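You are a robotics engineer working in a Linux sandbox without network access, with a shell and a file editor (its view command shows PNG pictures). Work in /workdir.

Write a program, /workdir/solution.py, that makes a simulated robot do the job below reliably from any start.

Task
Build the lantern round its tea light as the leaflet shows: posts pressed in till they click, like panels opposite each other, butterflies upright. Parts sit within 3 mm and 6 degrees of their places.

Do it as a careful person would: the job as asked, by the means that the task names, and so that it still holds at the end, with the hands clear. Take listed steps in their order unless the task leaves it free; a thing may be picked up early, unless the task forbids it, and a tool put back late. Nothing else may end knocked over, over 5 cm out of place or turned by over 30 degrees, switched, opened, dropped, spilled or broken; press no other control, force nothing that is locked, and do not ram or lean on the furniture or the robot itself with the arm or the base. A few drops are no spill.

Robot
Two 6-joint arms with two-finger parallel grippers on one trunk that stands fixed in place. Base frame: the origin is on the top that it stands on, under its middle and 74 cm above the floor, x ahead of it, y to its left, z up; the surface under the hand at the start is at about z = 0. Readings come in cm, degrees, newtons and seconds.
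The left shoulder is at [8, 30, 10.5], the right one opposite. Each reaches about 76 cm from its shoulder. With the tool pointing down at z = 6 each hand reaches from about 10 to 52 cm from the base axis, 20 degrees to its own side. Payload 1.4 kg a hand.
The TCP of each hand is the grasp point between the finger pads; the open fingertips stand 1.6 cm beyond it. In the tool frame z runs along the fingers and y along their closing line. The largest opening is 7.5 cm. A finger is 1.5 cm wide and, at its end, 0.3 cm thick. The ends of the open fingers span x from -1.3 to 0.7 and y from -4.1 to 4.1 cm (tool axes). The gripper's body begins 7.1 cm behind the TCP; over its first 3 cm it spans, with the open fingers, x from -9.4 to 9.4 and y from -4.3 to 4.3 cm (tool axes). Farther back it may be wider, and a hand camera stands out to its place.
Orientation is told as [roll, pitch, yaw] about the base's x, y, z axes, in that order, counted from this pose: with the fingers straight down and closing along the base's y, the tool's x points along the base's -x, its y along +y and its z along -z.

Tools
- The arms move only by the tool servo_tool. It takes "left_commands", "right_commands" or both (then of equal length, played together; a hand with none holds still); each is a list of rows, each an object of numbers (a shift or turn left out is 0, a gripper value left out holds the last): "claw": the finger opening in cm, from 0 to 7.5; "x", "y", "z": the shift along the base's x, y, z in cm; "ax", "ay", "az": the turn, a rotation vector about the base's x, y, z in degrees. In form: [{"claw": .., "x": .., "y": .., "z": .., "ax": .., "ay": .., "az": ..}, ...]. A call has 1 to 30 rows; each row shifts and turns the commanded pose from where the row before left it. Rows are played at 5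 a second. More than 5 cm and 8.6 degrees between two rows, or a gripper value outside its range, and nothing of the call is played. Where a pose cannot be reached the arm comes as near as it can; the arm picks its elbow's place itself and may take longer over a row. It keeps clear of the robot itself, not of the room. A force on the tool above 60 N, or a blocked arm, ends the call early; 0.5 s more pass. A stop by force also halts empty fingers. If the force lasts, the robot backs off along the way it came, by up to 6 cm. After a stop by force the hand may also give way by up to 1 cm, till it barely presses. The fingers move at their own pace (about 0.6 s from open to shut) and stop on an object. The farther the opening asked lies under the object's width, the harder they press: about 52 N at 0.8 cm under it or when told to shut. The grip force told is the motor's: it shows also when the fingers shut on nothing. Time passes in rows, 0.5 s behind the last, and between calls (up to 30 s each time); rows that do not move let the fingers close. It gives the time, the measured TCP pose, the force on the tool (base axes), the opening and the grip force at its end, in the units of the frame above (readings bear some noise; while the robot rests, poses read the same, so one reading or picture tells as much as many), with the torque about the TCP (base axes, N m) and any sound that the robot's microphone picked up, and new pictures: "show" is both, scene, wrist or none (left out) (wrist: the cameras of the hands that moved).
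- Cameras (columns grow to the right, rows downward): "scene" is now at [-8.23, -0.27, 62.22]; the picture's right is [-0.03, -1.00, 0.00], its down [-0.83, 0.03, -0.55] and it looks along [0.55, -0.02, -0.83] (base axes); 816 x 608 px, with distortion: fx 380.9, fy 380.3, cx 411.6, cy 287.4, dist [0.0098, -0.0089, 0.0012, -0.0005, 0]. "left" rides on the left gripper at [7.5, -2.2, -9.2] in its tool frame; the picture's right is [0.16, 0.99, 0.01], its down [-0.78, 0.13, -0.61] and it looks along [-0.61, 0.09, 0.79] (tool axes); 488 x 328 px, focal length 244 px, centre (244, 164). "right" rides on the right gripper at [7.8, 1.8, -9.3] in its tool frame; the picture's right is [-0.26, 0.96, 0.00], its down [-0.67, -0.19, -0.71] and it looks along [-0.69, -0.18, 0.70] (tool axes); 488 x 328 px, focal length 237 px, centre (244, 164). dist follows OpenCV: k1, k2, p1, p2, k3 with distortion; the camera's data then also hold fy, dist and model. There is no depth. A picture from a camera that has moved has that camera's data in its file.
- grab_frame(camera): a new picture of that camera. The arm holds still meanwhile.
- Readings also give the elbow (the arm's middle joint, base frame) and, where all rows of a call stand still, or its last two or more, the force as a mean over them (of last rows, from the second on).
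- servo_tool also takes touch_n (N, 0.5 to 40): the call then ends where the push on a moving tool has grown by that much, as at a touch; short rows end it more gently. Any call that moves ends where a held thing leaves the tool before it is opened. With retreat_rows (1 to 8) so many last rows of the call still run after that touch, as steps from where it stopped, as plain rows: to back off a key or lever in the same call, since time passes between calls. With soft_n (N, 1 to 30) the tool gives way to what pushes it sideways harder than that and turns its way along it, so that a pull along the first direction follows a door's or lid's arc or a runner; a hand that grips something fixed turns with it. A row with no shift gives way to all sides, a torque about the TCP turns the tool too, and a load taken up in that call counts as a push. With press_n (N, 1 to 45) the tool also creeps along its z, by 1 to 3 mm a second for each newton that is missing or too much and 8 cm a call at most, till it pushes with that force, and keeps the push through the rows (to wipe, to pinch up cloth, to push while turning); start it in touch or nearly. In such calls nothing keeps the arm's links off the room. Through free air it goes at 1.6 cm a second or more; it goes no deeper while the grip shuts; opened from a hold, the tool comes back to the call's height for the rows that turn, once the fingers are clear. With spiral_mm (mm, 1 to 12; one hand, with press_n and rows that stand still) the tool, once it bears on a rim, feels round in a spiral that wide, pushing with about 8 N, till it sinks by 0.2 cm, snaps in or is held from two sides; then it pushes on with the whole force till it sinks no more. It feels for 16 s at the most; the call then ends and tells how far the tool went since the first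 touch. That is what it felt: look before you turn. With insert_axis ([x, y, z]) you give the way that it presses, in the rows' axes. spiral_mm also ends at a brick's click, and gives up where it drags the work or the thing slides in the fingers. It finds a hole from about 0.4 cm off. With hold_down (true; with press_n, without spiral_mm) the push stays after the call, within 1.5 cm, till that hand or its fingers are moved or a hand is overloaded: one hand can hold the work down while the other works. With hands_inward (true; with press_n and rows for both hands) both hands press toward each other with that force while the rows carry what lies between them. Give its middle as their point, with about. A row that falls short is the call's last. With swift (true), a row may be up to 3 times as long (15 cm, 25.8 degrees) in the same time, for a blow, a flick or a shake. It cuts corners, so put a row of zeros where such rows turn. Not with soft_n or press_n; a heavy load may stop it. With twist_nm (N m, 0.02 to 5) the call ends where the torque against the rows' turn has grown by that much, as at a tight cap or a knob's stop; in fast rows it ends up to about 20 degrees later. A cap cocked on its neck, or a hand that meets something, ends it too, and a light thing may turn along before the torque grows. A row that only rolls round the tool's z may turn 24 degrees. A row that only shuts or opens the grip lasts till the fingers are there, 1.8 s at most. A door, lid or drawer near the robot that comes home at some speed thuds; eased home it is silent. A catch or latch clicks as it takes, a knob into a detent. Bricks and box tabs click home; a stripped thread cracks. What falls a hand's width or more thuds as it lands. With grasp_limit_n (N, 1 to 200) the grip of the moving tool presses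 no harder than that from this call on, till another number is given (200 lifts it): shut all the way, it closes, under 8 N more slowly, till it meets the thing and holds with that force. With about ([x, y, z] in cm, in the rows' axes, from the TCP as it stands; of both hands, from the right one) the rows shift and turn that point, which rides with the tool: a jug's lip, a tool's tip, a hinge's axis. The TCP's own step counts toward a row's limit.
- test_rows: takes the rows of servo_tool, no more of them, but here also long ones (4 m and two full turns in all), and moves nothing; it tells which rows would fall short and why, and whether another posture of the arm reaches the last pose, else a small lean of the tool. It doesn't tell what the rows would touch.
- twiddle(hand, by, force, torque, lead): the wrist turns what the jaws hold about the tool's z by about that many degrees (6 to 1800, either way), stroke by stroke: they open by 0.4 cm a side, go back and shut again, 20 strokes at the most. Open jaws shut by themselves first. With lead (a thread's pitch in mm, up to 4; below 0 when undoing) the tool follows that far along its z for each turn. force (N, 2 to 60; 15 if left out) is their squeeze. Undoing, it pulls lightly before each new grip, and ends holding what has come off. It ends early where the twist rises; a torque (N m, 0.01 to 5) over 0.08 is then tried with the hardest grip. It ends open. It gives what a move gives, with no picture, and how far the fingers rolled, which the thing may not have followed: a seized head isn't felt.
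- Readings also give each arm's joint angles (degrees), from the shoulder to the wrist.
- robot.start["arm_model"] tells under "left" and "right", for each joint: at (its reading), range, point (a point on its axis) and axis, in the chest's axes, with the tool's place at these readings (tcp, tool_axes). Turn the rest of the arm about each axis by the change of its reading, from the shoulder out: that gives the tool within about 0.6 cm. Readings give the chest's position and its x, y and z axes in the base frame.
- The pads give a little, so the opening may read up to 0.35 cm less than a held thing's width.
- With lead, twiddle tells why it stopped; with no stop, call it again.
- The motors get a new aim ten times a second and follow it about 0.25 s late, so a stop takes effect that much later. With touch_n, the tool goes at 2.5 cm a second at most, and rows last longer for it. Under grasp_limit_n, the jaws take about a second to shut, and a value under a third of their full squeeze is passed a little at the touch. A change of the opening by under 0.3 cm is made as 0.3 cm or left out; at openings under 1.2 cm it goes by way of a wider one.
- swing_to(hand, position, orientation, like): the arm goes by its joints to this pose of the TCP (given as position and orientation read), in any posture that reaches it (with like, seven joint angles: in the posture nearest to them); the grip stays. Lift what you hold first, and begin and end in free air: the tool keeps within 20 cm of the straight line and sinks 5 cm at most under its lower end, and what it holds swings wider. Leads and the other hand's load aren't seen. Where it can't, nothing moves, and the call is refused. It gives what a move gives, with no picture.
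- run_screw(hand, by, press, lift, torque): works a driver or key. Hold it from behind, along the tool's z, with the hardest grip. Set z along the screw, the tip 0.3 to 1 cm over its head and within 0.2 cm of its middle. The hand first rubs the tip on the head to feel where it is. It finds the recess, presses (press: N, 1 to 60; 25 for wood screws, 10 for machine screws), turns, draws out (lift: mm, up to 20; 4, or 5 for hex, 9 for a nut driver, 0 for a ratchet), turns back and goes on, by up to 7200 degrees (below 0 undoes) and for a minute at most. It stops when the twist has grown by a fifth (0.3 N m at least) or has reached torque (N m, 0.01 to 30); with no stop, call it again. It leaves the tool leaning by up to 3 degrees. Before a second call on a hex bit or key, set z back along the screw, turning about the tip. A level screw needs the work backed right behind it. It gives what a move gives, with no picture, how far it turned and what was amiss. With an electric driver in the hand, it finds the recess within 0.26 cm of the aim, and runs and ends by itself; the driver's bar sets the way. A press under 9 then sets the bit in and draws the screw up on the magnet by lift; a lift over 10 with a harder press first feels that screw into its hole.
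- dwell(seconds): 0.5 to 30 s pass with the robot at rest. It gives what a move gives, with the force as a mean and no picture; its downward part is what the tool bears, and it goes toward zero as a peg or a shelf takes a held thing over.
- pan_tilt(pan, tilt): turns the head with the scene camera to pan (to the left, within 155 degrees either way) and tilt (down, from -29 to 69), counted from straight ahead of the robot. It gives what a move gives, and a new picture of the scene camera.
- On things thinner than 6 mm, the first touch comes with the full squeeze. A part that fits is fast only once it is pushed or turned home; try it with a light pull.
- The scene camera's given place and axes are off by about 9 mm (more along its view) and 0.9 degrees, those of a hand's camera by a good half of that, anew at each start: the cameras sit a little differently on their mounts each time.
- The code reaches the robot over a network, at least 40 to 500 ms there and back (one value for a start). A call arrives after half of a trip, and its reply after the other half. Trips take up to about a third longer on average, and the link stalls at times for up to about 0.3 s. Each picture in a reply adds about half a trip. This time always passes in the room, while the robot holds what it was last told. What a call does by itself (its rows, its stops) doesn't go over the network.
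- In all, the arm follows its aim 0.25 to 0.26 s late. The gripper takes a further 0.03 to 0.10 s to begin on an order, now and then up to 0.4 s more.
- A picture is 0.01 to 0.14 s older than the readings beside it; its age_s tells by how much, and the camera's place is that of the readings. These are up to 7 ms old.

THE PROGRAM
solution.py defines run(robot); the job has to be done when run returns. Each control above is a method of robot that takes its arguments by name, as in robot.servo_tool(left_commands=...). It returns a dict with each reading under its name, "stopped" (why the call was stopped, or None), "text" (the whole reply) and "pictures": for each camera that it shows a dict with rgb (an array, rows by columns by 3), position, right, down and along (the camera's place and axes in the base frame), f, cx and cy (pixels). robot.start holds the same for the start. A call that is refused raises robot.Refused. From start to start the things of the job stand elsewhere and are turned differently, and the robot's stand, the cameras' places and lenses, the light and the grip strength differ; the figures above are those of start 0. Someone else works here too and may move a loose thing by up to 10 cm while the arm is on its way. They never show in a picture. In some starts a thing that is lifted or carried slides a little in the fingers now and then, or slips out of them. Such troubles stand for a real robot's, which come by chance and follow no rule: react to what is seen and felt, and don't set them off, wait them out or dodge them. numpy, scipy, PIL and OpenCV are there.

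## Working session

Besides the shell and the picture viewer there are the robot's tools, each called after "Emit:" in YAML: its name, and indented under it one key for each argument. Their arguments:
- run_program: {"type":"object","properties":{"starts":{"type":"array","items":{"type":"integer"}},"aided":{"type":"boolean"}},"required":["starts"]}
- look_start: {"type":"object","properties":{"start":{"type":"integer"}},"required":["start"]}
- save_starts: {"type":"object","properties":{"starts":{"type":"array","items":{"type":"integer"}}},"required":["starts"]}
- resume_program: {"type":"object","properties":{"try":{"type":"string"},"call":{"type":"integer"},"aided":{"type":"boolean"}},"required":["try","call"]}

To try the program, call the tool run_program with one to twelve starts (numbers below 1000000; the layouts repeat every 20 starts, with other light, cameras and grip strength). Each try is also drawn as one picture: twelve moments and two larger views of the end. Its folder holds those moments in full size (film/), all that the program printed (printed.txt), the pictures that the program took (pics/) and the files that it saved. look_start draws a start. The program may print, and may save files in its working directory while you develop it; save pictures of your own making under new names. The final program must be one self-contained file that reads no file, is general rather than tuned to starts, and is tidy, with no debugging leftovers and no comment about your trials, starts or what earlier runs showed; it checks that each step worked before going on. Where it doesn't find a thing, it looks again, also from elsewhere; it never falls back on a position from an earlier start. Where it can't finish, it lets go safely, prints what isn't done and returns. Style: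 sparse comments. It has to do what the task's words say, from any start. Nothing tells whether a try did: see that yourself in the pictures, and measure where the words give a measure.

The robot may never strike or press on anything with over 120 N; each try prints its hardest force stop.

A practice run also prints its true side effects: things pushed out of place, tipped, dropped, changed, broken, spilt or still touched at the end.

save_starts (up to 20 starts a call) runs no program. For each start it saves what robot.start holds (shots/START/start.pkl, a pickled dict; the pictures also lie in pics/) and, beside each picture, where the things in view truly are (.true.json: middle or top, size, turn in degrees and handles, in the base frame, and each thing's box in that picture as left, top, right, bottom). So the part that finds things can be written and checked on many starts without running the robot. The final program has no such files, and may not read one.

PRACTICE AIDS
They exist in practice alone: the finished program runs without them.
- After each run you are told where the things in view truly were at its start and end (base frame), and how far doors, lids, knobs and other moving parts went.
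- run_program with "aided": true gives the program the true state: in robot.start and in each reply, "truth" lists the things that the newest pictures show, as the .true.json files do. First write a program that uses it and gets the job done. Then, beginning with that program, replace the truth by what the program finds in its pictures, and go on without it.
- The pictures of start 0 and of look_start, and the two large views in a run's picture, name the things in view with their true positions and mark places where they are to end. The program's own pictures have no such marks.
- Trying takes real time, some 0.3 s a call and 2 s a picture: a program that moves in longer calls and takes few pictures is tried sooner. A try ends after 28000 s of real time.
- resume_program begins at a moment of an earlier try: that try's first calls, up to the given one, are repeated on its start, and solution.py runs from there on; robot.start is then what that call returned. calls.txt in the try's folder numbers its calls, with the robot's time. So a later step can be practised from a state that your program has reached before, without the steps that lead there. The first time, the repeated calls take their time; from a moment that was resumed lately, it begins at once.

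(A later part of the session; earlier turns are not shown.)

```bash
cd /workdir && cat src/things.py
```

```text
# ---------------------------------------------------------------- the things of the kit

BASE_TOP, SOCKET = 1.41, 3.64
POST_LENGTH, POST_HALF, PEG_LENGTH, PEG_HALF = 9.6, 0.648, 0.89, 0.36
POST_TOP = BASE_TOP + POST_LENGTH - PEG_LENGTH
PANEL_HALF = np.array([3.3, 0.1, 4.125])
EAVES, KNOB = 4.52, 0.95


def quartered(edges):
    return np.vstack([apply(upright([0, 0, 0], yaw), edges) for yaw in (0, 90, 180, 270)])


class Thing:
    """A rigid thing at pose T, k times its nominal size."""

    name, solids, turns, cell = "", (), (0,), 0.2
    spread = (0.5, 0.5, 0.002, 0.01, 0.01, 4)

    def __init__(self, T, k=1.0):
        self.T, self.k = T, k
        self.parts = []

    def edges(self, eye):
        """Pairs of a picture's feature and the edges that show in it, in the thing's frame."""
        return []

    def marks(self, eye):
        """Pairs of a feature and of points (brighter, darker) that tell the thing from afar."""
        marks = []
        for feature, edges in self.edges(eye):
            pairs = []
            for a, b, c in edges:
                across = unit(c - a - unit(b - a) * ((c - a) @ unit(b - a))) * 1.6 * self.cell
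                n = min(8, int(norm(b - a) / (5 * self.cell)) + 1)
                pairs += [[p + across, p - across] for p in np.linspace(a, b, 2 * n + 1)[1::2]]
            marks.append((feature, np.array(pairs)))
        return marks

    def boxes(self, margin=0.0, T=None):
        T = self.T if T is None else T
        return [(T @ shift(np.multiply(at, self.k)), np.multiply(half, self.k) + margin) for at, half in self.solids]

    def move(self, T):
        for part in self.parts:
            part.T = T @ inv(self.T) @ part.T
        self.T = T

    def scan(self, views, span, turns=None, count=1, T=None, tilts=((0, 0),)):
        """Slides and turns the thing about T; gives the best scores with their poses."""
        T, turns = self.T if T is None else T, self.turns if turns is None else turns
        n, planes = int(span / self.cell), {}
        poses = [pose(rot([*tilt, 0]) @ rot(Z * turn) @ T[:3, :3], T[:3, 3]) for turn in turns for tilt in tilts]
        marks = [[(view, feature, apply(P, pairs * self.k)) for view in views
                  for feature, pairs in self.marks(apply(inv(P), view.eye) / self.k)] for P in poses]
        rim = 2 + int(max(np.abs(m[2] - T[:3, 3])[..., :2].max() for row in marks for m in row) / self.cell)
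        ground = np.dstack([*np.mgrid[-n - rim:n + rim + 1, -n - rim:n + rim + 1], np.zeros((2 * (n + rim) + 1,) * 2)])

        def patch(view, feature, point):
            i, j, level = np.round((point - T[:3, 3]) / self.cell).astype(int)
            if (view, feature, level) not in planes:
                uv = view.project(T[:3, 3] + (ground + Z * level) * self.cell)
                clear = view.inside(uv) & (sample(view.hand, uv) < 0.5)
                planes[view, feature, level] = np.where(clear, sample(getattr(view, feature), uv), np.nan)
            return planes[view, feature, level][rim + i:rim + i + 2 * n + 1, rim + j:rim + j + 2 * n + 1]

        scores = np.zeros((len(poses), 2 * n + 1, 2 * n + 1), np.float32)
        for score, row in zip(scores, marks):
            for view, feature, pairs in row:
                for bright, dark in pairs:
                    d = np.nan_to_num(patch(view, feature, bright) - patch(view, feature, dark), copy=False)
                    score += d / (np.abs(d) + 20)
            score /= sum(len(m[2]) for m in row)
        best, found = scores.max(0), []
        for _ in range(count):
            i, j = np.unravel_index(np.argmax(best), best.shape)
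            found.append((best[i, j], shift(np.array([i - n, j - n, 0]) * self.cell) @ poses[scores[:, i, j].argmax()]))
            cv2.circle(best, (int(j), int(i)), 12, -1, -1)
        return found

    def fit(self, views, T=None, hiding=(), spread=None, reaches=(4, 3, 2, 1.5, 1.5), pivot=(0, 0, 0), scaling=1e-5):
        """Draws the thing's edges, begun at T, onto the pictures; the result holds the pose T and size k."""
        T, pivot = self.T if T is None else T, np.asarray(pivot, float)

        def place(x):
            return T @ shift(pivot) @ pose(rot(x[3:6]), x[:3]) @ shift(-pivot)

        sights = [Sight(view, lambda x, edges=edges: apply(place(x), edges * x[6]), getattr(view, feature),
                        lambda x: [*hiding, *self.boxes(-0.08, place(x))] + [
                            box for part in self.parts for box in part.boxes(-0.03, place(x) @ inv(self.T) @ part.T)])
                  for view in views for feature, edges in self.edges(apply(inv(T), view.eye) / self.k)]
        fit = Fit(sights, np.r_[np.zeros(6), self.k], [*(self.spread if spread is None else spread), scaling], reaches)
        fit.T, fit.k = place(fit.x), fit.x[6]
        return fit


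class Leaflet(Thing):
    name, turns, cell = "leaflet", range(-40, 41, 2), 0.5
    LEAN = pose(rot(Y * 29.5), [0, 0, 0])

    def edges(self, eye):
        edges = apply(self.LEAN, outline([[0, 20.2, 14], [0, 20.2, 0], [0, 0, 0], [0, -20.2, 0], [0, -20.2, 14]])[:4])
        return [("blue", edges), ("grey", edges)]

    def boxes(self, margin=0.0, T=None):
        return [((self.T if T is None else T) @ self.LEAN @ shift([5, 0, 15]), np.array([5, 22, 15]) + margin)]


class Lantern(Thing):
    name, turns = "base", range(0, 90, 4)
    solids = [([0, 0, BASE_TOP / 2], [5, 5, BASE_TOP / 2])]

    def edges(self, eye):
        posts = [inv(self.T) @ part.T for part in self.parts if isinstance(part, Post)]
        edges = [outline(CORNERS * 5 + Z * BASE_TOP)]
        edges += [outline(CORNERS * 0.39 + corner * SOCKET + Z * BASE_TOP, -1) for corner in CORNERS
                  if all(corner @ T[:3, 3] < SOCKET for T in posts)]
        return [("pale", np.vstack(edges))] + [("blue", apply(pose(T[:3, :3], T[:3, 3] / self.k), Post.TOP))
                                               for T in posts]


class Rack(Thing):
    name, turns, cell = "rack", range(0, 360, 4), 0.3
    solids = [([0, 0, 0.6], [6.72, 8.44, 0.6]), ([-2.32, 0, 1.7], [3.9, 6.7, 0.5])]
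    ROWS = (-6.05, -2.02, 2.02, 6.05)

    def edges(self, eye):
        return [("wood", silhouette(eye, shift(self.solids[0][0]), self.solids[0][1]))]

    def marks(self, eye):
        dyed = [[[x, y, 8.8], [4.56, y + x / 4, 1.2]] for y in self.ROWS for x in (-5.1, -3.2, -1.4, 0.5)]
        tops = [[[4.56, y, 9.96], [4.56 + x, y, 9.96]] for y in self.ROWS for x in (-1.2, 1.2)]
        return super().marks(eye) + [("dyed", np.array(dyed)), ("blue", np.array(tops))]

    def stock(self, view):
        """Notes its posts and panels; the two most teal of these are the butterfly panels."""
        slots = [self.T @ shift(np.array([-2.32, y, 9.3]) * self.k) for y in self.ROWS]
        band = np.linspace([-2.4, 0, -0.8], [2.4, 0, -0.8], 15)
        slots.sort(key=lambda T: np.median(sample(view.tint[..., 0], view.project(apply(T, band)))))
        self.parts = [Panel(T, self.k, colour) for T, colour in zip(slots, ("purple", "purple", "teal", "teal"))]
        self.parts += [Post(self.T @ shift(np.array([4.56, y, 9.96]) * self.k), self.k) for y in self.ROWS]


class Part(Thing):
    """A thing to be built in; T is at the middle of its top.

    It meets its seat's mouth at rise above the seat, is dipped in by dip, and is in once it has sunk by bite.
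    """

    height = width = opening = rise = dip = bite = 0.0
    squeeze, lift, likeness = 200, 2.5, (0, 90, 180, 270)
    tilts, reaches = ((0, 0),), (4, 3, 2, 1.5, 1.5)
    leeway = (0.04, 0.04, 0.1, 0.4, 0.4, 0.4)
    slides, play = (0.1, 0.04, 0.15, 0.4, 2, 0.5), (0.2, 0.2, 0.2, 0.01, 0.01, 3)
    cue = np.zeros(3)

    @property
    def foot(self):
        return shift(-Z * self.height * self.k)

    def outline(self):
        return np.vstack([apply(T, box_points(half, 1.6)) for T, half in self.boxes(T=np.eye(4))])

    def held(self):
        """The model by which the hand's camera sees it between the fingers."""
        return self

    def slid(self, view, pad):
        """The likeliest poses after a slide or a swing between the pads."""
        def place(x):
            return self.T @ shift(pad) @ pose(rot(Y * x[2]), [x[0], 0, x[1]]) @ shift(-pad)

        sights = [Sight(view, lambda x, edges=edges: apply(place(x), edges * self.k), blur(getattr(view, feature), 1.3))
                  for feature, edges in self.edges(apply(inv(self.T), view.eye) / self.k)]
        for sight in sights:
            sight.lay(np.zeros(3))
        slides = np.mgrid[-0.25:0.3:0.25, -1.4:0.5:0.2, -15:16:1].reshape(3, -1).T
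        scores = [sum(sight.support(x).sum() for sight in sights) for x in slides]
        return [place(x) for x in slides[np.argsort(scores)[-3:]]]

    def spot(self, view, span, hiding):
        """Finds the part near where it is thought to be; tells whether it did."""
        start = upright(self.T[:3, 3], heading(self.T))
        score, T = self.scan([view], span, T=start, tilts=self.tilts)[0]
        fit = self.fit([view], T, hiding, reaches=self.reaches)
        trace("spot", self.name, score, fit.share, fit.count, gap(fit.T, self.T))
        if fit.share < 0.6 or fit.count < 15:
            return False
        self.T = min((fit.T @ upright([0, 0, 0], yaw) for yaw in self.likeness), key=lambda T: norm(gap(T, self.T)))
        return True


def pinch(at, lean, pad=(-0.25, 0, 0.5)):
    return tool_pose(at, 0, lean) @ shift(np.negative(pad))


class Post(Part):
    name, turns, cell = "post", range(0, 90, 9), 0.07
    solids = [([0, 0, -POST_LENGTH / 2], [POST_HALF, POST_HALF, POST_LENGTH / 2])]
    height, width, opening, rise, dip, bite, lift = POST_LENGTH, 1.28, 2.8, PEG_LENGTH, 0.45, 0.25, 3.0
    spread, reaches = (0.3, 0.3, 0.002, 0.01, 0.01, 6), (2.5, 2, 1.5, 1.5)
    leeway, play, cue = (0.035, 0.035, 0.1, 0.6, 0.6, 0.8), (0.2, 0.2, 0.05, 0.01, 0.01, 3), -Z * 11
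    TOP = quartered([[[0.64, 0.27, 0], [0.64, 0.64, 0], [0.3, 0.3, 0]], [[0.27, 0.64, 0], [0.64, 0.64, 0], [0.3, 0.3, 0]],
                     [[0.3, 0.27, 0], [0.64, 0.27, 0], [0.6, 0.6, 0]], [[0.27, 0.3, 0], [0.27, 0.64, 0], [0.6, 0.6, 0]],
                     [[0.3, -0.27, 0], [0.3, 0.27, 0], [0, 0, 0]]])

    def edges(self, eye):
        return [("blue", self.TOP)]

    def held(self):
        return HeldPost(self.T, self.k)

    def grips(self):
        return [(abs(lean - 15) / 15 + (3 - depth) / 1.5, pinch(-Z * depth, lean))
                for lean in (5, 15, 22, 30, 38) for depth in (3, 2.2)]


class HeldPost(Post):
    def edges(self, eye):
        o, p, end, neck = POST_HALF, PEG_HALF, -POST_LENGTH, PEG_LENGTH - POST_LENGTH
        near = [1 if eye[0] > 0 else -1, 1 if eye[1] > 0 else -1, 1]
        back = [-o, o, neck] if abs(eye[1]) > 1.5 * o else [o, o, neck + 2]
        lines = [(back, [o, o, neck], Y), ([o, o, neck], [o, p, neck], -Z), ([p, p, end + 0.4], [p, p, end], Y),
                 ([p, p, end], [p, -p, end], -Z), ([p, -p, end], [p, -p, end + 0.4], -Y),
                 ([o, -0.26, neck], [o, -o, neck], -Z), ([o, -o, neck], [o, -o, neck + 1.5], -Y)]
        top = [[[x, 0.3 * y, 0], [x, o * y, 0], [0, 0, 0]] for x in (o, -o) for y in (1, -1)]
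        return [("pale", np.array([[a, b, a + 0.1 * out] for a, b, out in lines]) * near), ("colour", np.array(top))]


class Panel(Part):
    turns, cell, likeness = range(-8, 9, 2), 0.1, (0, 180)
    solids = [(-Z * PANEL_HALF, PANEL_HALF)]
    height, width, opening, rise, dip, bite = 2 * PANEL_HALF[2], 0.2, 1.6, POST_TOP - BASE_TOP, 0.7, 0.5
    spread, play = (0.3, 0.3, 0.002, 3, 0.01, 3), (0.04, 0.2, 0.3, 1, 0.3, 2)
    cue = np.array([-3.6, 0, -8.9])

    def __init__(self, T, k, colour):
        super().__init__(T, k)
        self.colour, self.name = colour, colour + " panel"

    def edges(self, eye):
        return [(self.colour, silhouette(eye, shift(-Z * PANEL_HALF), PANEL_HALF))]

    def grips(self):
        return [(abs(lean - 10) / 10 + abs(depth - 3) / 3 + abs(along) / 2, pinch([along, 0, -depth], lean))
                for lean in (10, 16, 22, 29, 36, 44) for depth in (2.2, 3.2, 4.4) for along in (-1.2, 0, 1)]


class TeaLight(Part):
    name, likeness = "tea light", range(0, 360, 20)
    solids = [([0, 0, -0.75], [1.5, 1.5, 0.75])]
    height, width, opening, rise, dip, bite, squeeze = 1.5, 3.6, 5.2, 0.5, 0.4, 0.22, 8
    spread, leeway = (0.5, 0.5, 0.6, 0.01, 0.01, 0.01), (0.05, 0.05, 0.12, 1, 1, 5)
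    slides = (0.1, 0.04, 0.1, 0.4, 2, 0.01)

    def edges(self, eye):
        return [("blue", outline(circle(1.79, 0, 20)))]

    def marks(self, eye):
        rim = super().marks(eye)[0][1]
        return [("blue", rim), ("grey", rim), ("pale", rim * [[0.4], [1.05]])]

    def held(self):
        return ShadedTeaLight(self.T, self.k)

    def grips(self):
        return [(abs(lean - 3) / 8, pinch(-Z * 0.9 * self.k, lean, (0, 0, 1.6))) for lean in (-10, 3, 12, 22, 30)]


class ShadedTeaLight(TeaLight):
    def edges(self, eye):
        return [("colour", outline(circle(1.79, 0, 20)))]


class Roof(Part):
    name, turns = "roof", range(0, 90, 6)
    solids = [([0, 0, -4.93], [4.71, 4.71, 0.42]), ([0, 0, -4], [3.1, 3.1, 0.55]), ([0, 0, -2.9], [1.44, 1.44, 0.53]),
              ([0, 0, -1.1], [0.95, 0.95, 1.1])]
    height, width, opening, rise, dip, bite = 5.36, 1.85, 3.8, 0.74, 0.55, 0.33
    spread, reaches = (0.5, 0.5, 0.7, 4, 4, 4), (7, 5, 4, 3, 2, 1.5)
    tilts = [(a, b) for a in range(-10, 11, 5) for b in range(-10, 11, 5) if a * a + b * b < 150]
    leeway, slides, play = (0.04, 0.04, 0.12, 0.5, 0.5, 0.5), (0.2, 0.1, 0.2, 2, 3, 2), spread
    SLOPE = unit([3.265, 0, -2.15])
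    DOTS = np.array([[2.59, y, 1.396 - EAVES] for y in (-1.15, 0, 1.15)])

    def edges(self, eye):
        eaves, top, ring = CORNERS * 4.71 - Z * EAVES, CORNERS * 1.445 + Z * (2.15 - EAVES), circle(0.25, 0, 8)
        dots = np.vstack([outline(dot + ring[:, :1] * self.SLOPE + ring[:, 1:2] * Y, -1) for dot in self.DOTS])
        frame = np.vstack([outline(eaves), outline(top), np.stack([eaves, top, 0 * top], 1)])
        return [("colour", frame), ("pale", quartered(dots))]

    def marks(self, eye):
        side = unit(np.cross(eye, Z))
        disc = circle(1, 0, 12)[:, :2] @ [side, unit(np.cross(eye, side))]
        knob = np.stack([0.45 * disc, 1.45 * disc], 1) - Z * KNOB
        eaves = quartered([[[4.1, y, 0.4 - EAVES], [5.5, y, -EAVES]] for y in (-3.3, -1.1, 1.1, 3.3)])
        marks = [("teal", knob), ("pale", knob[:, ::-1]), ("grey", eaves)]
        dots = quartered([[dot + 0.65 * s * self.SLOPE, dot] for dot in self.DOTS for s in (1, -1)])
        return marks + [("pale", dots)] * int(norm(eye) < 45)

    def grips(self):
        return [(abs(lean - 10) / 10, pinch(-Z * KNOB * self.k, lean, (-0.25, 0, 0.7))) for lean in (-8, 2, 10, 18, 27, 36)]
```

```bash
cd /workdir && cat src/arm.py src/dev.py
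```

```text
# ---------------------------------------------------------------- moving an arm


class Failed(Exception):
    """A step that did not work."""


def box_points(half, step):
    axes = [np.linspace(-h, h, int(np.ceil(2 * h / step)) + 1) for h in half]
    return np.stack(np.meshgrid(*axes), -1).reshape(-1, 3)


def hand_points(opening):
    points = []
    for z in (1.6, 1.0, 0.4, -0.3, -1.1, -2, -3, -4.2, -5.6):
        back = -0.45 - 0.87 * (1.6 - z)
        thick = np.interp(z, [-5, -1.24, 1.6], [2.3, 0.73, 0.28])
        points += [[x, s * (opening / 2 + y), z] for x in np.linspace(back, 0.55, 2 + int(-back))
                   for y in (0, thick) for s in (1, -1)]
    return np.vstack([points, box_points([9.4, 4.3, 0], 1.5) - Z * 7.1,
                      box_points([10.2, 5, 1.2], 3.5) + [0.8, 0, -11.3]])


def clearance(points, boxes):
    least = np.full(len(points), 99.0)
    for T, half in boxes:
        d = np.abs(apply(inv(T), points)) - half
        least = np.minimum(least, norm(np.maximum(d, 0)) + np.minimum(d.max(1), 0))
    return least


class Arm:
    """Drives one arm by its joints, allowing for their friction."""

    DRAG = np.array([0.35, 0.75, 0.9, 0.7, 0.7, 0.7])
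    BREAKAWAY = np.array([1.2, 1.7, 1.9, 1.2, 1.0, 1.3])
    YIELD = np.array([0.45, 0.8, 0.8, 0.45, 0.45, 0.45])
    STIFFNESS = np.array([80.0, 80, 80, 10, 10, 10])
    SUBSETS = (np.arange(1, 64)[:, None] >> np.arange(6)) % 2 > 0

    def __init__(self, robot, hand, mat):
        self.robot, self.hand, self.side, self.mat = robot, hand, SIDE[hand], mat
        read = read_pose(robot.start, hand)
        self.lens = View(robot.grab_frame(camera=hand)["pictures"][hand])
        self.model = Calibration(self.side, inv(read) @ self.lens.told)
        self.q = self.aim = inverse(self.side, read)
        self.lead = np.outer([-1, 1], self.DRAG)
        self.breakaway = np.outer([1, 1], self.BREAKAWAY)
        self.claw, self.load, self.adrift = 7.5, np.zeros((0, 3)), True
        self.heard = ""
        self.note(robot.start)

    @property
    def tool(self):
        return self.model.tool(self.q)

    @property
    def slack(self):
        """The command that leaves every joint where it is."""
        return self.q + self.lead.mean(0)

    def rates(self, point):
        """How a point of the tool moves and turns with each joint."""
        return (carry(self.tool[:3, :3] @ point) @ np.kron(np.eye(2), self.model.stand[:3, :3])
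                @ jacobian(self.side, self.q + self.model.x[:6]))

    def frames(self, points, margin):
        """Whether points given in the tool's frame fall within the hand camera's picture."""
        self.lens.T = self.model.mount
        return self.lens.inside(self.lens.project(points), margin).all()

    def note(self, reply, way=()):
        q = inverse(self.side, read_pose(reply, self.hand))
        q = np.delete(reply[self.hand + "_joint angles"], 2) if q is None else q
        for step in np.diff([self.q, *way[:-1], q], axis=0):
            self.model.moved(step)
        self.q, self.reply = q, reply
        self.opening = reply[self.hand + "_opening"]
        self.force = np.array(reply.get(self.hand + "_mean force", reply[self.hand + "_force"]))
        self.heard += reply["text"].lower()

    def play(self, aims, way=(), **options):
        """Plays joint commands, a row each (more where one is too long); tells whether all ran."""
        rows, steps = [], []
        for a, b in zip([self.aim, *aims], aims):
            g = gap(forward(self.side, b), forward(self.side, a))
            n = int(max(norm(g[:3]) / 4.5, norm(g[3:]) / 8)) + 1
            between = np.linspace(a, b, n + 1)
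            for p, q in zip(between, between[1:]):
                g = gap(forward(self.side, q), forward(self.side, p))
                rows.append(dict(zip(("x", "y", "z", "ax", "ay", "az", "claw"), map(float, [*g, self.claw]))))
                steps.append(q)
        for k in range(0, len(rows), 30):
            reply = self.robot.servo_tool(**{self.hand + "_commands": rows[k:k + 30]}, **options)
            if reply["stopped"] or "out of reach" in reply["text"]:
                trace("STOP", reply["text"])
                self.note(reply)
                self.aim, self.adrift = self.slack, True
                return False
            self.aim = steps[k:k + 30][-1]
        self.note(reply, way)
        return True

    def follow(self, way, **options):
        """Goes through the joint angles, each joint's command leading by what its friction takes."""
        way = np.array(way)
        speed = np.diff([self.q, *way], axis=0)
        sense = np.clip(speed / 0.05, -1, 1) * (np.ptp([self.q, *way], axis=0) > 0.25)
        aims = way + self.lead.mean(0) + sense * np.diff(self.lead, axis=0)[0] / 2
        if not self.play([*aims, aims[-1]], way, **options):
            return False
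        last = speed[-4:]
        for j in np.nonzero((np.abs(last.sum(0)) > 1.5) & (np.abs(sense[-4:].mean(0)) > 0.99))[0]:
            k = int(last[-1, j] > 0)
            self.lead[k, j] += 0.3 * np.clip(self.aim[j] - self.q[j] - self.lead[k, j], -0.5, 0.5)
        return True

    def anchor(self):
        """Makes the robot's own command known again; for free air only."""
        T = forward(self.side, self.aim)
        angles = Rotation.from_matrix(T[:3, :3] @ DOWN).as_euler("xyz", degrees=True)
        self.note(self.robot.swing_to(hand=self.hand, position=T[:3, 3].tolist(), orientation=angles.tolist(),
                                      like=np.insert(self.aim, 2, 0).tolist()))
        self.adrift = False

    def room(self, q, boxes, opening=None, load=None):
        """The least distance between the boxes and the arm with its load."""
        places, _, T = chain(self.side, q + self.model.x[:6])
        opening = max(self.opening, self.claw) if opening is None else opening
        points = apply(T, np.vstack([hand_points(opening), self.load if load is None else load]))
        limbs = np.vstack([np.linspace(places[2], places[3], 7), places[4], apply(T, [-4.4, 0, -12.5])])
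        far = clearance(apply(self.model.stand, np.vstack([points, limbs])), boxes)
        far[len(points):] -= 4.5
        trunk = np.vstack([np.linspace(places[1], places[2], 8)[:-1], places[0] - Z * 3, places[0] - Z * 8])
        return min(far.min(), norm(points[:, None] - trunk).min() - 5)

    def boxes(self):
        places, turns, T = chain(self.side, self.q + self.model.x[:6])
        boxes = [(T @ shift([0.5, 0, -10]), [10, 4.5, 3]), (T @ shift([-4.4, 0, -15]), [3.5, 3.5, 5]),
                 (T @ shift([-3, 0, -3.5]), [3.6, 2 + self.opening / 2, 3.6])]
        for a, b in zip(places[1:4], places[2:5]):
            axes = np.array([unit(b - a), turns[1], np.cross(unit(b - a), turns[1])]).T
            boxes.append((pose(axes, (a + b) / 2), [norm(b - a) / 2 + 3, 4, 5]))
        return [(self.model.stand @ T, np.array(half)) for T, half in boxes]

    def spaced(self, stops):
        way = []
        for a, b in zip(stops, stops[1:]):
            g = np.abs(jacobian(self.side, (a + b) / 2) @ (b - a))
            n = int(max(norm(g[:3]) / 2.0, norm(g[3:]) / 6, np.abs(b - a).max() / 6)) + 1
            way += list(np.linspace(a, b, n + 1)[1:])
        return way

    def route(self, goal, boxes):
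        """The shortest of some raised and drawn-in ways that keeps clear of the boxes."""
        ends = [self.room(q, boxes) for q in (self.q, goal)]
        tips = [forward(self.side, q)[:3, 3] for q in (self.q, goal)]
        lifts = [np.array([0, -up - back, 1.2 * back, -0.3 * back, 0, 0])
                 for up in (0, 6, 13, 22, 34) for back in (0, 12, 25)]
        ways = [[self.q, self.q + a, goal + b, goal] for a in lifts for b in lifts]
        best = (-99.0, None)
        for stops in sorted(ways, key=lambda w: np.abs(np.diff(w, axis=0))[:, 1:3].sum() + norm(w[1] - w[0])
                            + norm(w[3] - w[2])):
            if min(map(joint_room, stops[1:3])) < min(2, joint_room(self.q)):
                continue
            way, worst = self.spaced([q for q, p in zip(stops, [None] + stops) if p is None or norm(q - p) > 0]), 0.0
            for q in way:
                tip = forward(self.side, q)[:3, 3]
                need = min(2.0, *(end - 0.3 + 0.1 * norm(tip - p) for end, p in zip(ends, tips)))
                worst = min(worst, self.room(q, boxes) - need)
                if worst < best[0]:
                    break
            if worst >= 0:
                return way
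            best = max(best, (worst, way), key=lambda b: b[0])
        if best[0] < -1.0:
            raise Failed(f"the {self.hand} arm has no clear way")
        return best[1]

    def reach(self, T):
        q = self.model.joints(T)
        if joint_room(q) < 0.5:
            raise Failed(f"a pose is out of the {self.hand} arm's reach")
        return q

    def travel(self, T, boxes):
        if self.adrift:
            self.anchor()
        goal = self.reach(T)
        way = [self.q] + self.route(goal, boxes)
        easing = [goal + (way[-2] - goal) * share for share in (0.45, 0.15, 0)]
        if not self.follow(way[1:-1] + easing):
            raise Failed(f"the {self.hand} arm was stopped on its way")

    def line(self, T, step=0.6, **options):
        start = self.tool
        g = gap(T, start)
        n = int(max(norm(g[:3]) / step, norm(g[3:]) / 3)) + 2
        drift = self.q - self.reach(start) if joint_room(self.q) > 1 else 0
        return self.follow([self.reach(nudge(start, g * k / n)) + drift for k in range(1, n + 1)], **options)

    def tap(self, dq):
        """Moves joints by a fraction of a degree, with a brief push that just breaks them loose."""
        before, rest, at = self.q, self.slack, ((dq > 0).astype(int), np.arange(6))
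        dq = np.clip(dq, -0.8, 0.8)
        push = np.sign(dq) * self.breakaway[at] + dq / self.YIELD
        self.play([rest, rest + push, rest + dq, rest + dq])
        went = (self.q - before) * np.sign(dq)
        short = np.where(went < 0.025, np.abs(dq) + 0.08, np.abs(dq) - went) * (dq != 0)
        self.breakaway[at] = np.clip(self.breakaway[at] + 0.5 * short / self.YIELD, 0.4, 3.0)

    def trim(self, T, point, leeway, taps=14):
        """Taps till the tool's point is as at T, within the leeway (3 shifts, 3 turns); tells if it is."""
        for k in range(taps + 1):
            miss = gap(T @ shift(point), self.tool @ shift(point)) / leeway
            if np.abs(miss).max() < 1 or k == taps:
                return np.abs(miss).max() < 1
            J = self.rates(point) / np.array(leeway)[:, None]
            plans = [np.linalg.solve((J * s).T @ (J * s) + 0.3 * np.eye(6), (J * s).T @ miss) for s in self.SUBSETS]
            self.tap(min(plans, key=lambda dq: np.sum((miss - J @ dq) ** 2) + np.sum(
                (J * (0.08 * self.YIELD * (dq != 0) + 0.15 * np.abs(dq))) ** 2)))

    def nod(self, angles):
        """Moves the shoulder alone, so that friction holds the other joints exactly where they are."""
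        rest = self.slack
        return self.play([rest + np.eye(6)[1] * angle for angle in angles])

    def bear(self, q, point, force):
        """Aims so far beyond q that the tool's point pushes straight down with that force."""
        torque = -np.degrees(self.rates(point)[2]) / 100 * force
        aim = q + self.lead.mean(0) + np.degrees(torque / self.STIFFNESS)
        aim = np.clip(aim, LOW + 0.3, HIGH - 0.3)
        done = self.play([*np.linspace(self.aim, aim, 4)[1:], aim, aim])
        trace_push(self, force)
        return done

    def relax(self):
        self.play(list(np.linspace(self.aim, self.slack, 4)[1:]))

    def grip(self, opening, force=200):
        self.claw = opening
        self.play([self.slack] * 7, grasp_limit_n=force)

    def look(self, landmark=None):
        self.play([self.slack], show="wrist")
        view = View(self.reply["pictures"][self.hand])
        if self.model.fixes < 4 and not len(self.load):
            self.model.see_fingers(view, self.opening)
        view.T, view.tool = self.model.mount, np.eye(4)
        view.hand = hand_mask(view, self.opening)
        self.model.place(view, self.q, self.mat, landmark)
        trace_view(self, view)
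        return view




import pickle,time,traceback
np.set_printoptions(linewidth=250,suppress=True,precision=2)
LOG=[];OUT=[None];PUSH=[];JOB=[None]
def trace(*a):
    if OUT[0]: print(*[round(float(x),2) if isinstance(x,(float,np.floating)) else x for x in a],file=OUT[0],flush=True)
_vi=View.__init__
def _init(self,p): _vi(self,p);self.pic=p
View.__init__=_init
_bi=Bench.__init__
def _binit(self,r): JOB[0]=self;_bi(self,r)
Bench.__init__=_binit
def trace_view(arm,v):
    j=JOB[0];th=[(type(t).__name__,t.name,t.T.copy(),t.k,w.name) for w in j.things for t in (w,*w.parts)]
    o=dict(pic=v.pic,T=v.T,things=th,hold=getattr(j,'hold',None),located=v.located)
    if arm: o.update(hand=arm.hand,mount=arm.model.mount,open=arm.opening,q=arm.q,truth=arm.reply.get('truth'))
    LOG.append(o);trace('view',len(LOG)-1,arm.hand if arm else 'scene',v.located,arm.reply['t'] if arm else '')
def trace_push(arm,f):
    PUSH.append((arm.side,arm.aim,arm.q,arm.force,arm.reply[arm.hand+'_moment'],f))
    trace('push',f,arm.force,arm.tool[:3,3],[l for l in arm.reply['text'].split('\n') if l.startswith('heard')])
_run=run
def run(robot):
    OUT[0]=open('out.txt','w');t=time.process_time()
    try: _run(robot)
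    except Exception: trace(traceback.format_exc());print(traceback.format_exc()[-150:])
    finally: trace('cpu',time.process_time()-t);pickle.dump(LOG,open('log.pkl','wb'));pickle.dump(PUSH,open('push.pkl','wb'))
```

```bash
cd /workdir && cat src/job.py
```

```text
# ---------------------------------------------------------------- knowing the bench

MIDDLE = np.array([28.0, 0, 0])
FIXTURES = [(shift([25, 0, -5]), np.array([100, 100, 5])), (shift([-3, 0, 30]), np.array([7, 5.5, 36]))]


class Bench:
    """Where the things are, and the ways to look at them."""

    def __init__(self, robot):
        self.robot, self.busy = robot, None
        self.things = []
        view = View(robot.grab_frame(camera="scene")["pictures"]["scene"])
        for pan, tilt in ((0, 56), (12, 62), (-12, 50), (0, 66)):
            grid = Grid(view)
            self.mat = upright([0, 0, 0], grid.heading())
            found = grid.locate(inv(self.mat) @ view.T)
            if found:
                break
            view = View(robot.pan_tilt(pan=pan, tilt=tilt)["pictures"]["scene"])
        else:
            raise Failed("the cutting mat is not to be seen")
        self.head = self.mat @ found[0]
        self.arms = [Arm(robot, hand, self.mat) for hand in SIDE]

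    def overview(self):
        view = View(self.robot.grab_frame(camera="scene")["pictures"]["scene"])
        view.T = self.head
        trace_view(None, view)
        return view

    def boxes(self, but=None, margin=0.0):
        things = [thing for whole in self.things if whole is not but for thing in (whole, *whole.parts)]
        return [box for thing in things if thing is not but for box in thing.boxes(margin)]

    def obstacles(self, arm, but=None):
        other = (shift([6, -30 * arm.side, 20]), np.array([6, 6, 20]))
        return self.boxes(but) + FIXTURES[:1] + [(arm.model.stand @ T, half) for T, half in (FIXTURES[1], other)]

    def park(self, arm):
        T = arm.model.stand @ tool_pose([26, 44 * arm.side, 17], 30 * arm.side, 12)
        if norm(gap(T, arm.tool)[:3]) > 3:
            arm.travel(T, self.obstacles(arm))

    def engage(self, arm):
        """Clears the other arm out of the way, and calibrates this one on first use."""
        if arm is not self.busy:
            self.park(self.arms[arm is self.arms[0]])
            self.busy = arm
        for turn in (0, 55, -55, 20, -25, 40, -40, 0):
            if arm.model.fixes >= 4:
                return
            self.vantage(arm, apply(self.lantern.T, Z * BASE_TOP), 27, turn, 15, 5)
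            if not arm.look(self.landmark).located:
                self.find_lantern()
        raise Failed(f"the {arm.hand} camera does not find the base")

    def landmark(self, view):
        """By how many grid cells a view has to be shifted to agree with the base's known place."""
        start = self.lantern.scan([view], 7, [0])[0][1]
        fit = self.lantern.fit([view], start)
        off = (self.lantern.T[:3, 3] - fit.T[:3, 3]) @ self.mat[:3, :3]
        trace("landmark", off, fit.share, fit.count)
        if fit.share < 0.6 or norm(wrap(off, PITCH)) > 0.4:
            return None
        self.close_ups.append(view)
        return self.mat[:3, :3] @ (off - wrap(off, PITCH))

    def nearest(self, point):
        return self.arms[int(point[1] < 0)]

    def vantage(self, arm, point, distance, turn=0, lean=5, room=2.5):
        """Brings the hand's camera to look down on the point."""
        out = point - [6, 30 * arm.side, 0]
        mount, boxes = arm.model.mount, self.obstacles(arm)
        ray = mount[:3, :3] @ arm.lens.bearings([arm.lens.w / 2, arm.lens.h / 4.5])
        ways = [(abs(a) / 25 + abs(b) / 10 + abs(c) / 3, a, b, c) for a in (0, 25, -25, 50, -50, 80, -80)
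                for b in (0, 10, -10, 20, 30) for c in (0, 3, -3, 7, 12)]
        for _, a, b, c in sorted(ways):
            T = tool_pose(point, np.degrees(np.arctan2(out[1], out[0])) + turn + a, lean + b)
            T = T @ shift(-mount[:3, 3] - ray * (distance + c))
            q = arm.model.joints(T)
            if joint_room(q) > 3 and arm.room(q, boxes) > room:
                return arm.travel(T, boxes)
        raise Failed(f"the {arm.hand} camera cannot get a view")

    def close_up(self, point, distance, turn=0, arm=None):
        arm = arm or self.nearest(point)
        self.engage(arm)
        self.vantage(arm, point, distance, turn)
        return arm.look()

    def outlooks(self):
        """Views of the whole bench, from ever more places."""
        yield self.overview()
        for arm in self.arms:
            self.park(arm)
        yield self.overview()
        if not any(len(arm.load) for arm in self.arms) and any(arm.model.fixes >= 4 for arm in self.arms):
            for spot in ([20, -22, 0], [35, -24, 0], [28, -4, 0], [22, 18, 0], [36, 14, 0]):
                yield self.close_up(np.array(spot, float), 32)

    def candidates(self, thing, view, z, least):
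        found = thing.scan([view], 38, count=6, T=shift(MIDDLE + Z * z))
        others = self.boxes(thing)
        trace("candidates", thing.name, [(round(float(s), 2), *T[:2, 3].round().tolist()) for s, T in found])
        return [T for score, T in found if score > least and clearance(T[None, :3, 3] * [1, 1, 0.4], others)[0] > 1.5]

    def find_lantern(self):
        for view in self.outlooks():
            for T in self.candidates(self.lantern, view, 0, 0.3):
                fit = self.lantern.fit([view], T, scaling=1e-5 if self.close_ups else 0.04)
                trace("lantern", fit.share, fit.count, fit.k)
                if fit.share > 0.72:
                    turn = wrap(heading(fit.T) - heading(self.lantern.T), 90)
                    self.lantern.move(upright(fit.T[:3, 3], heading(self.lantern.T) + turn))
                    self.lantern.k = fit.k
                    return
        raise Failed("the base is not to be found")

    def find_rack(self):
        for view in self.outlooks():
            for T in self.candidates(self.rack, view, 0, 0.42):
                self.rack.move(T)
                return view
        raise Failed("the rack is not to be found")

    def find_loose(self, part):
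        """Finds the tea light or the roof, and makes sure of it from close by."""
        for view in self.outlooks():
            for T in self.candidates(part, view, (part.height + 1) * part.k, 0.5)[:2]:
                part.T = T
                if part not in self.things:
                    self.things.append(part)
                for turn in (0, 45):
                    if part.spot(self.close_up(T[:3, 3] - Z * part.height / 2, 23, turn), 3, self.boxes(part, 0.05)):
                        return
                self.things.remove(part)
        raise Failed(f"the {part.name} is not to be found")

    def survey(self):
        self.lantern, self.close_ups = Lantern(np.eye(4)), []
        leaflet = Leaflet(shift(MIDDLE + X * 17))
        score, leaflet.T = leaflet.scan([self.overview()], 24)[0]
        self.things = [leaflet] * bool(score > 0.42)
        self.find_lantern()
        self.things.append(self.lantern)
        k = self.lantern.k
        self.rack, self.tea_light, self.roof = Rack(np.eye(4), k), TeaLight(np.eye(4), k), Roof(np.eye(4), k)
        self.rack.stock(self.find_rack())
        self.things.append(self.rack)
        for self.roof.T in self.candidates(self.roof, self.overview(), (self.roof.height + 1) * k, 0.5)[:1]:
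            self.things.append(self.roof)
        self.engage(self.arms[1])
        k = self.lantern.fit(self.close_ups[-3:], scaling=0.02).k
        trace("scale", self.lantern.k, k, [part.name for part in self.rack.parts])
        for thing in (self.lantern, self.rack, self.tea_light, self.roof, *self.rack.parts):
            thing.T[2, 3] *= k / thing.k
            thing.k = k

    def track(self, view, hiding=()):
        """Follows the lantern's small shifts; tells whether the view shows it where it was."""
        lantern = self.lantern
        start = upright(lantern.T[:3, 3] * [1, 1, 0], heading(lantern.T))
        spread = (0.3, 0.3, 0.002 if view.located else 0.1, 0.01, 0.01, 1.5)
        fit = lantern.fit([view], start, [*self.boxes(lantern, 0.1), *hiding], spread, (5, 3, 2, 1.5, 1.5))
        if fit.share < 0.6:
            start = lantern.scan([view], 2, range(-8, 9, 2), T=start)[0][1]
            other = lantern.fit([view], start, [*self.boxes(lantern, 0.1), *hiding], spread)
            fit = max(fit, other, key=lambda f: f.share)
        trace("track", view.located, fit.share, fit.count, gap(fit.T, lantern.T)[[0, 1, 2, 5]])
        if fit.share < 0.5 or fit.count < 20:
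            return False
        lantern.move(fit.T)
        return True


# ---------------------------------------------------------------- building


class Builder(Bench):
    def plan(self, part, seats):
        """The cost, arm, grip and seat that leave the most room; turns the part's frame to suit the grip."""
        best = (np.inf,)
        for arm in self.arms:
            boxes = self.obstacles(arm, part)

            def cost(T, rise):
                joints = [arm.model.joints(shift(Z * z) @ T) for z in (0, rise)]
                free = min(map(joint_room, joints))
                if free < 2.5:
                    return np.inf
                room = min(arm.room(q, boxes, part.opening) for q in joints)
                stretch = norm(T[:2, 3] - [6, 30 * arm.side]) / 40
                return np.inf if room < 0.25 else 0.06 * max(0, 9 - free) ** 2 + 10 * max(0, 0.9 - room) ** 2 + stretch ** 2

            turns = [upright([0, 0, 0], yaw) for yaw in part.likeness]
            for effort, grip in sorted(part.grips(), key=lambda g: g[0]):
                effort += 0.7 * (arm is not self.busy)
                corners = apply(inv(grip), part.outline())
                if effort > best[0] or corners[:, 2].min() < -6.2 or not arm.frames(apply(inv(grip), part.cue), 22):
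                    continue
                up = 2.5 - grip[2, 3]
                take, turn = min(((cost(part.T @ turn @ grip, up), turn) for turn in turns), key=lambda c: c[0])
                if effort + take >= best[0]:
                    continue
                put, seat = min(((cost(self.lantern.T @ seat @ turn @ grip, max(up, part.rise + 1)), seat @ turn)
                                 for seat in seats for turn in turns), key=lambda c: c[0])
                if effort + take + put < best[0]:
                    best = (effort + take + put, arm, turn, grip, seat)
        return best

    def choose(self, parts, seats):
        for _ in range(2):
            plan, part = min(((self.plan(part, seats), part) for part in parts), key=lambda p: p[0][0])
            if len(plan) == 1:
                raise Failed(f"no arm can bring the {part.name} to its place")
            _, arm, turn, grip, seat = plan
            ready = arm.model.fixes >= 4
            self.engage(arm)
            if ready:
                break
        trace("PLAN", part.name, plan[0], arm.hand, grip[:3, 3], np.degrees(np.arcsin(grip[0, 2])))
        part.T = part.T @ turn
        return part, arm, grip, seat

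    def take(self, arm, part, grip):
        """Picks the part up, once the hand's camera has seen it there."""
        arm.claw, above = part.opening, shift(Z * (2.5 - grip[2, 3]))
        for _ in range(3):
            arm.travel(above @ part.T @ grip, self.obstacles(arm))
            if not part.spot(arm.look(), 1.3, self.boxes(part, 0.05)):
                raise Failed(f"the {part.name} is no longer where it was")
            miss = gap(above @ part.T @ grip, arm.tool)
            if norm(miss[:2]) < 0.8 and norm(miss[3:]) < 5:
                break
        arm.trim(above @ part.T @ grip, Z, (0.15, 0.15, 0.6, 1, 1, 1))
        arm.line(part.T @ grip)
        arm.look()
        arm.trim(part.T @ grip, Z, (0.06, 0.06, 0.12, 0.6, 0.6, 0.8))
        trace("at", gap(part.T @ grip, arm.tool))
        if norm(gap(part.T @ grip, arm.tool)[:3]) < 0.5:
            arm.grip(0, part.squeeze)
        if abs(arm.opening - part.width * part.k) > 0.35:
            self.let_go(arm, part)
            raise Failed(f"the fingers did not close on the {part.name}")
        self.hold, self.origin, arm.heard = inv(arm.tool) @ part.T, part.T, ""
        upward = unit(self.hold[:3, 2] * [1, 0, 1])
        self.hold = pose(np.array([np.cross(Y, upward), Y, upward]).T, self.hold[:3, 3] * [1, 0, 1])
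        for group in (self.things, self.rack.parts, self.lantern.parts):
            if part in group:
                group.remove(part)
        arm.load = apply(self.hold, part.outline())
        if not arm.line(shift(Z * part.lift) @ arm.tool):
            raise Failed(f"the {part.name} did not come up")

    def let_go(self, arm, part):
        arm.relax()
        arm.grip(part.opening)
        arm.load = np.zeros((0, 3))
        top = shift(Z * max(2, part.T[2, 3] + 2.5 - arm.tool[2, 3])) @ arm.tool
        arm.line(top)

    def gauge(self, arm, part, view, search=True):
        """Measures how the part sits between the fingers; tells whether it could."""
        part.T = view.tool @ self.hold
        model, pad = part.held(), apply(inv(self.hold), [-0.25, 0, 0.5])
        hiding = self.boxes(margin=0.05)
        fit = model.fit([view], None, hiding, part.slides, pivot=pad)
        if search and fit.share < 0.75:
            for T in model.slid(view, pad):
                fit = max(fit, model.fit([view], T, hiding, part.slides, pivot=pad), key=lambda f: f.share)
        trace("gauge", fit.share, fit.count, gap(inv(part.T) @ fit.T, np.eye(4)))
        if fit.share < 0.55 or fit.count < 15:
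            return False
        part.T, self.hold = fit.T, inv(view.tool) @ fit.T
        arm.load = apply(self.hold, part.outline())
        return True

    def backdrops(self, arm, part, seat):
        """Poses from which the held part shows well: for a post, against the bare base."""
        T = self.lantern.T @ shift(Z * part.rise * part.k) @ seat @ inv(self.hold)
        if not isinstance(part, Post):
            return [shift([x, 0, 1]) @ T for x in (0, -1, 1)]
        tip, boxes, poses = (T @ self.hold @ part.foot)[:3, 3], self.obstacles(arm), []
        ray = tip + Z * 0.6 - (T @ arm.model.mount)[:3, 3]
        posts = [box for other in self.lantern.parts for box in other.boxes()]
        for spot in apply(self.lantern.T, quartered([[3.5, 1.7, BASE_TOP], [3.5, -1.7, BASE_TOP]]) * part.k):
            move = spot + ray * 3 / ray[2] - tip - Z * 0.6
            q = arm.model.joints(shift(move) @ T)
            if joint_room(q) > 2 and arm.room(q, boxes) > 0.6:
                sight = clearance(np.linspace(spot, spot - ray, 30), posts).min()
                poses.append((norm(move) / 10 + 4 * max(0, 1.3 - sight), shift(move) @ T))
        return [T for _, T in sorted(poses, key=lambda p: p[0])[:3]]

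    def inspect(self, arm, part, seat):
        for T in self.backdrops(arm, part, seat):
            arm.travel(T, self.obstacles(arm))
            view = self.watch(arm, part)
            if self.gauge(arm, part, view):
                return
        raise Failed(f"the {part.name} is not to be seen in the fingers")

    def watch(self, arm, part):
        """Looks where the held part and the lantern are."""
        view = arm.look()
        part.T = view.tool @ self.hold
        if not self.track(view, part.boxes(0.15)):
            self.track(self.overview(), part.boxes(0.3) + arm.boxes())
        return view

    def hover(self, arm, part, target):
        """Brings the part's foot to the target, which is given in the lantern's frame."""
        for _ in range(5):
            foot = self.hold @ part.foot
            miss = gap(self.lantern.T @ target, arm.tool @ foot)
            if (np.abs(miss) < 1.5 * np.array(part.leeway)).all():
                break
            if norm(miss[:3]) > 0.5 or norm(miss[3:]) > 2:
                arm.line(shift(Z * 0.25) @ self.lantern.T @ target @ inv(foot))
            arm.trim(self.lantern.T @ target @ inv(foot), foot[:3, 3], part.leeway)
            view = self.watch(arm, part)
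            if isinstance(part, (Panel, Roof)):
                self.gauge(arm, part, view)

    def enter(self, arm, part, seat):
        """Dips the part into the mouth of its seat, feeling round where it does not go in at once."""
        mouth = shift(Z * part.rise * part.k) @ seat @ part.foot

        def depth():
            return (self.lantern.T @ mouth - arm.tool @ self.hold @ part.foot)[2, 3]

        for k in range(14):
            if k % 3 == 0:
                self.inspect(arm, part, seat)
            rate = arm.rates((self.hold @ part.foot)[:3, 3])[:3, 1]
            feel = rot(Z * 137.5 * k)[0] * 0.05 * np.sqrt(max(0, k - 1))
            self.hover(arm, part, shift(0.25 * rate / rate[2] @ self.lantern.T[:3, :3] + feel) @ mouth)
            trace("HOVER", 10 * gap(inv(self.lantern.T @ mouth) @ arm.tool @ self.hold @ part.foot, np.eye(4)))
            for extra in (1.3, 1.8):
                if depth() < part.bite + 0.05:
                    angle = (part.dip - depth()) / -rate[2] + extra
                    arm.nod([*np.linspace(1.2, angle, 4), angle, angle])
            view = self.watch(arm, part)
            if isinstance(part, (Panel, Roof)):
                self.gauge(arm, part, view, False)
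            trace("DIP", part.name, k, 10 * gap(inv(self.lantern.T @ mouth) @ arm.tool @ self.hold @ part.foot, np.eye(4)), arm.force)
            if depth() > part.bite and (isinstance(part, Post) or self.lower(arm, part, seat)):
                return
            arm.relax()
            arm.line(shift(Z * (depth() + 0.6)) @ arm.tool)
        raise Failed(f"the {part.name} does not go in")

    def lower(self, arm, part, seat):
        """Slides the part down to its seat in stages; tells whether it got there."""
        def left():
            return (arm.tool @ self.hold - self.lantern.T @ seat)[2, 3]

        for height in np.linspace(left(), -0.35, int(left() / 1.6) + 2)[1:]:
            arm.line(shift(Z * height) @ self.lantern.T @ seat @ inv(self.hold))
            trace("lower", height, left(), arm.force)
            if left() > max(height, -0.2) + 0.6:
                return False
        return True

    def click(self, arm, point, travel):
        """Pushes ever harder till the post is heard to snap in, or the fingers slip."""
        q, level = arm.reach(shift(-Z * travel) @ arm.tool), apply(arm.tool, point)[2] - travel
        for force in range(6, 55, 6):
            if "snap" in arm.heard or "click" in arm.heard or apply(arm.tool, point)[2] < level - 0.4 - 0.02 * force:
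                break
            arm.bear(q, point, force)
        arm.relax()
        return "snap" in arm.heard or "click" in arm.heard

    def push_down(self, arm, part, seat):
        """Presses a standing post home with the shut fingertips."""
        top, tip, boxes = part.T[:3, 3], np.array([0.45, 0, 1.6]), self.obstacles(arm, part)
        poses = [pinch([0, 0, 0], lean, tip) for lean in (4, 10, 18, 26, 34)]
        out = top - [6, 30 * arm.side, 0]
        for T in (upright(top + Z * 0.3, np.degrees(np.arctan2(out[1], out[0]))) @ T for T in poses):
            if joint_room(arm.model.joints(shift(Z * 1.5) @ T)) > 4 and arm.room(arm.model.joints(T), boxes, 0) > 0.5:
                arm.grip(0)
                arm.travel(shift(Z * 1.2) @ T, self.obstacles(arm))
                for _ in range(2):
                    arm.look()
                    arm.trim(T, tip, (0.05, 0.05, 0.12, 2, 2, 3))
                arm.nod([1.2, 1.8, 2.3, 2.3])
                clicked = self.click(arm, tip, apply(arm.tool, tip)[2] - seat[2, 3])
                arm.line(shift(Z * 1.5) @ T)
                return clicked
        return False

    def seated(self, arm, part, seat):
        """Measures the part against its place, from up to three sides."""
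        for turn in (None, 0, 50, -50):
            place = self.lantern.T @ seat
            view = arm.look() if turn is None else self.close_up(place[:3, 3] - Z * 2, 24, turn, arm)
            self.track(view)
            place = self.lantern.T @ seat
            model = part.held() if isinstance(part, TeaLight) else part
            fit = model.fit([view], place, self.boxes(part, 0.05), part.play)
            off = gap(inv(place) @ fit.T, np.eye(4))
            trace("SEATED", part.name, turn, fit.share, fit.count, off)
            if fit.share > 0.6 and fit.count >= 15 and norm(off[:3]) < 0.28 and norm(off[3:]) < 4:
                return True
        return False

    def source(self, name):
        """The parts of that name that are still to be built in, as they stand now."""
        for part in (self.tea_light, self.roof):
            if part.name == name:
                self.find_loose(part)
                return [part]
        for turn in (0, 40, -40):
            if turn:
                self.find_rack()
            parts = [part for part in self.rack.parts if part.name == name]
            if parts:
                view = self.close_up(np.mean([part.T[:3, 3] for part in parts], 0), 21, turn, self.arms[0])
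                parts = [part for part in parts if part.spot(view, 1.3, self.boxes(part, 0.05))]
            if parts:
                return parts
        raise Failed(f"no {name} is to be found")

    def build_in(self, name, seats):
        """Builds one part in; gives the seat that it took."""
        part, arm, grip, seat = self.choose(self.source(name), seats)
        self.take(arm, part, grip)
        self.enter(arm, part, seat)
        clicked = not isinstance(part, Post) or self.click(
            arm, (self.hold @ part.foot)[:3, 3], (arm.tool @ self.hold)[2, 3] - seat[2, 3])
        part.T = self.lantern.T @ seat
        self.lantern.parts.append(part)
        self.let_go(arm, part)
        if not clicked and not self.push_down(arm, part, seat):
            raise Failed("the post did not click")
        if not self.seated(arm, part, seat):
            raise Failed(f"the {name} is not in its place")
        return seat

    def build(self, done):
        self.survey()
        k = self.lantern.k
        sockets = [shift((corner * SOCKET + Z * POST_TOP) * k) for corner in CORNERS]
        sides = [upright([0, 0, 0], yaw) @ shift(np.array([0, SOCKET, BASE_TOP + Panel.height]) * k)
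                 for yaw in (0, 180, 90, 270)]
        steps = [("tea light", [shift(Z * (BASE_TOP + TeaLight.height) * k)]), ("post", sockets),
                 ("teal panel", sides[:2]), ("purple panel", sides[2:]),
                 ("roof", [shift(Z * (POST_TOP - Roof.rise + Roof.height) * k)])]
        for name, seats in steps:
            while seats:
                taken = self.build_in(name, seats)
                seats = [seat for seat in seats if norm(seat[:3, 3] - taken[:3, 3]) > 1]
                done.append(name)
                trace("DONE", name, self.busy.reply["t"])
        for arm in self.arms:
            self.park(arm)


def run(robot):
    done = []
    Builder(robot).build(done)
```

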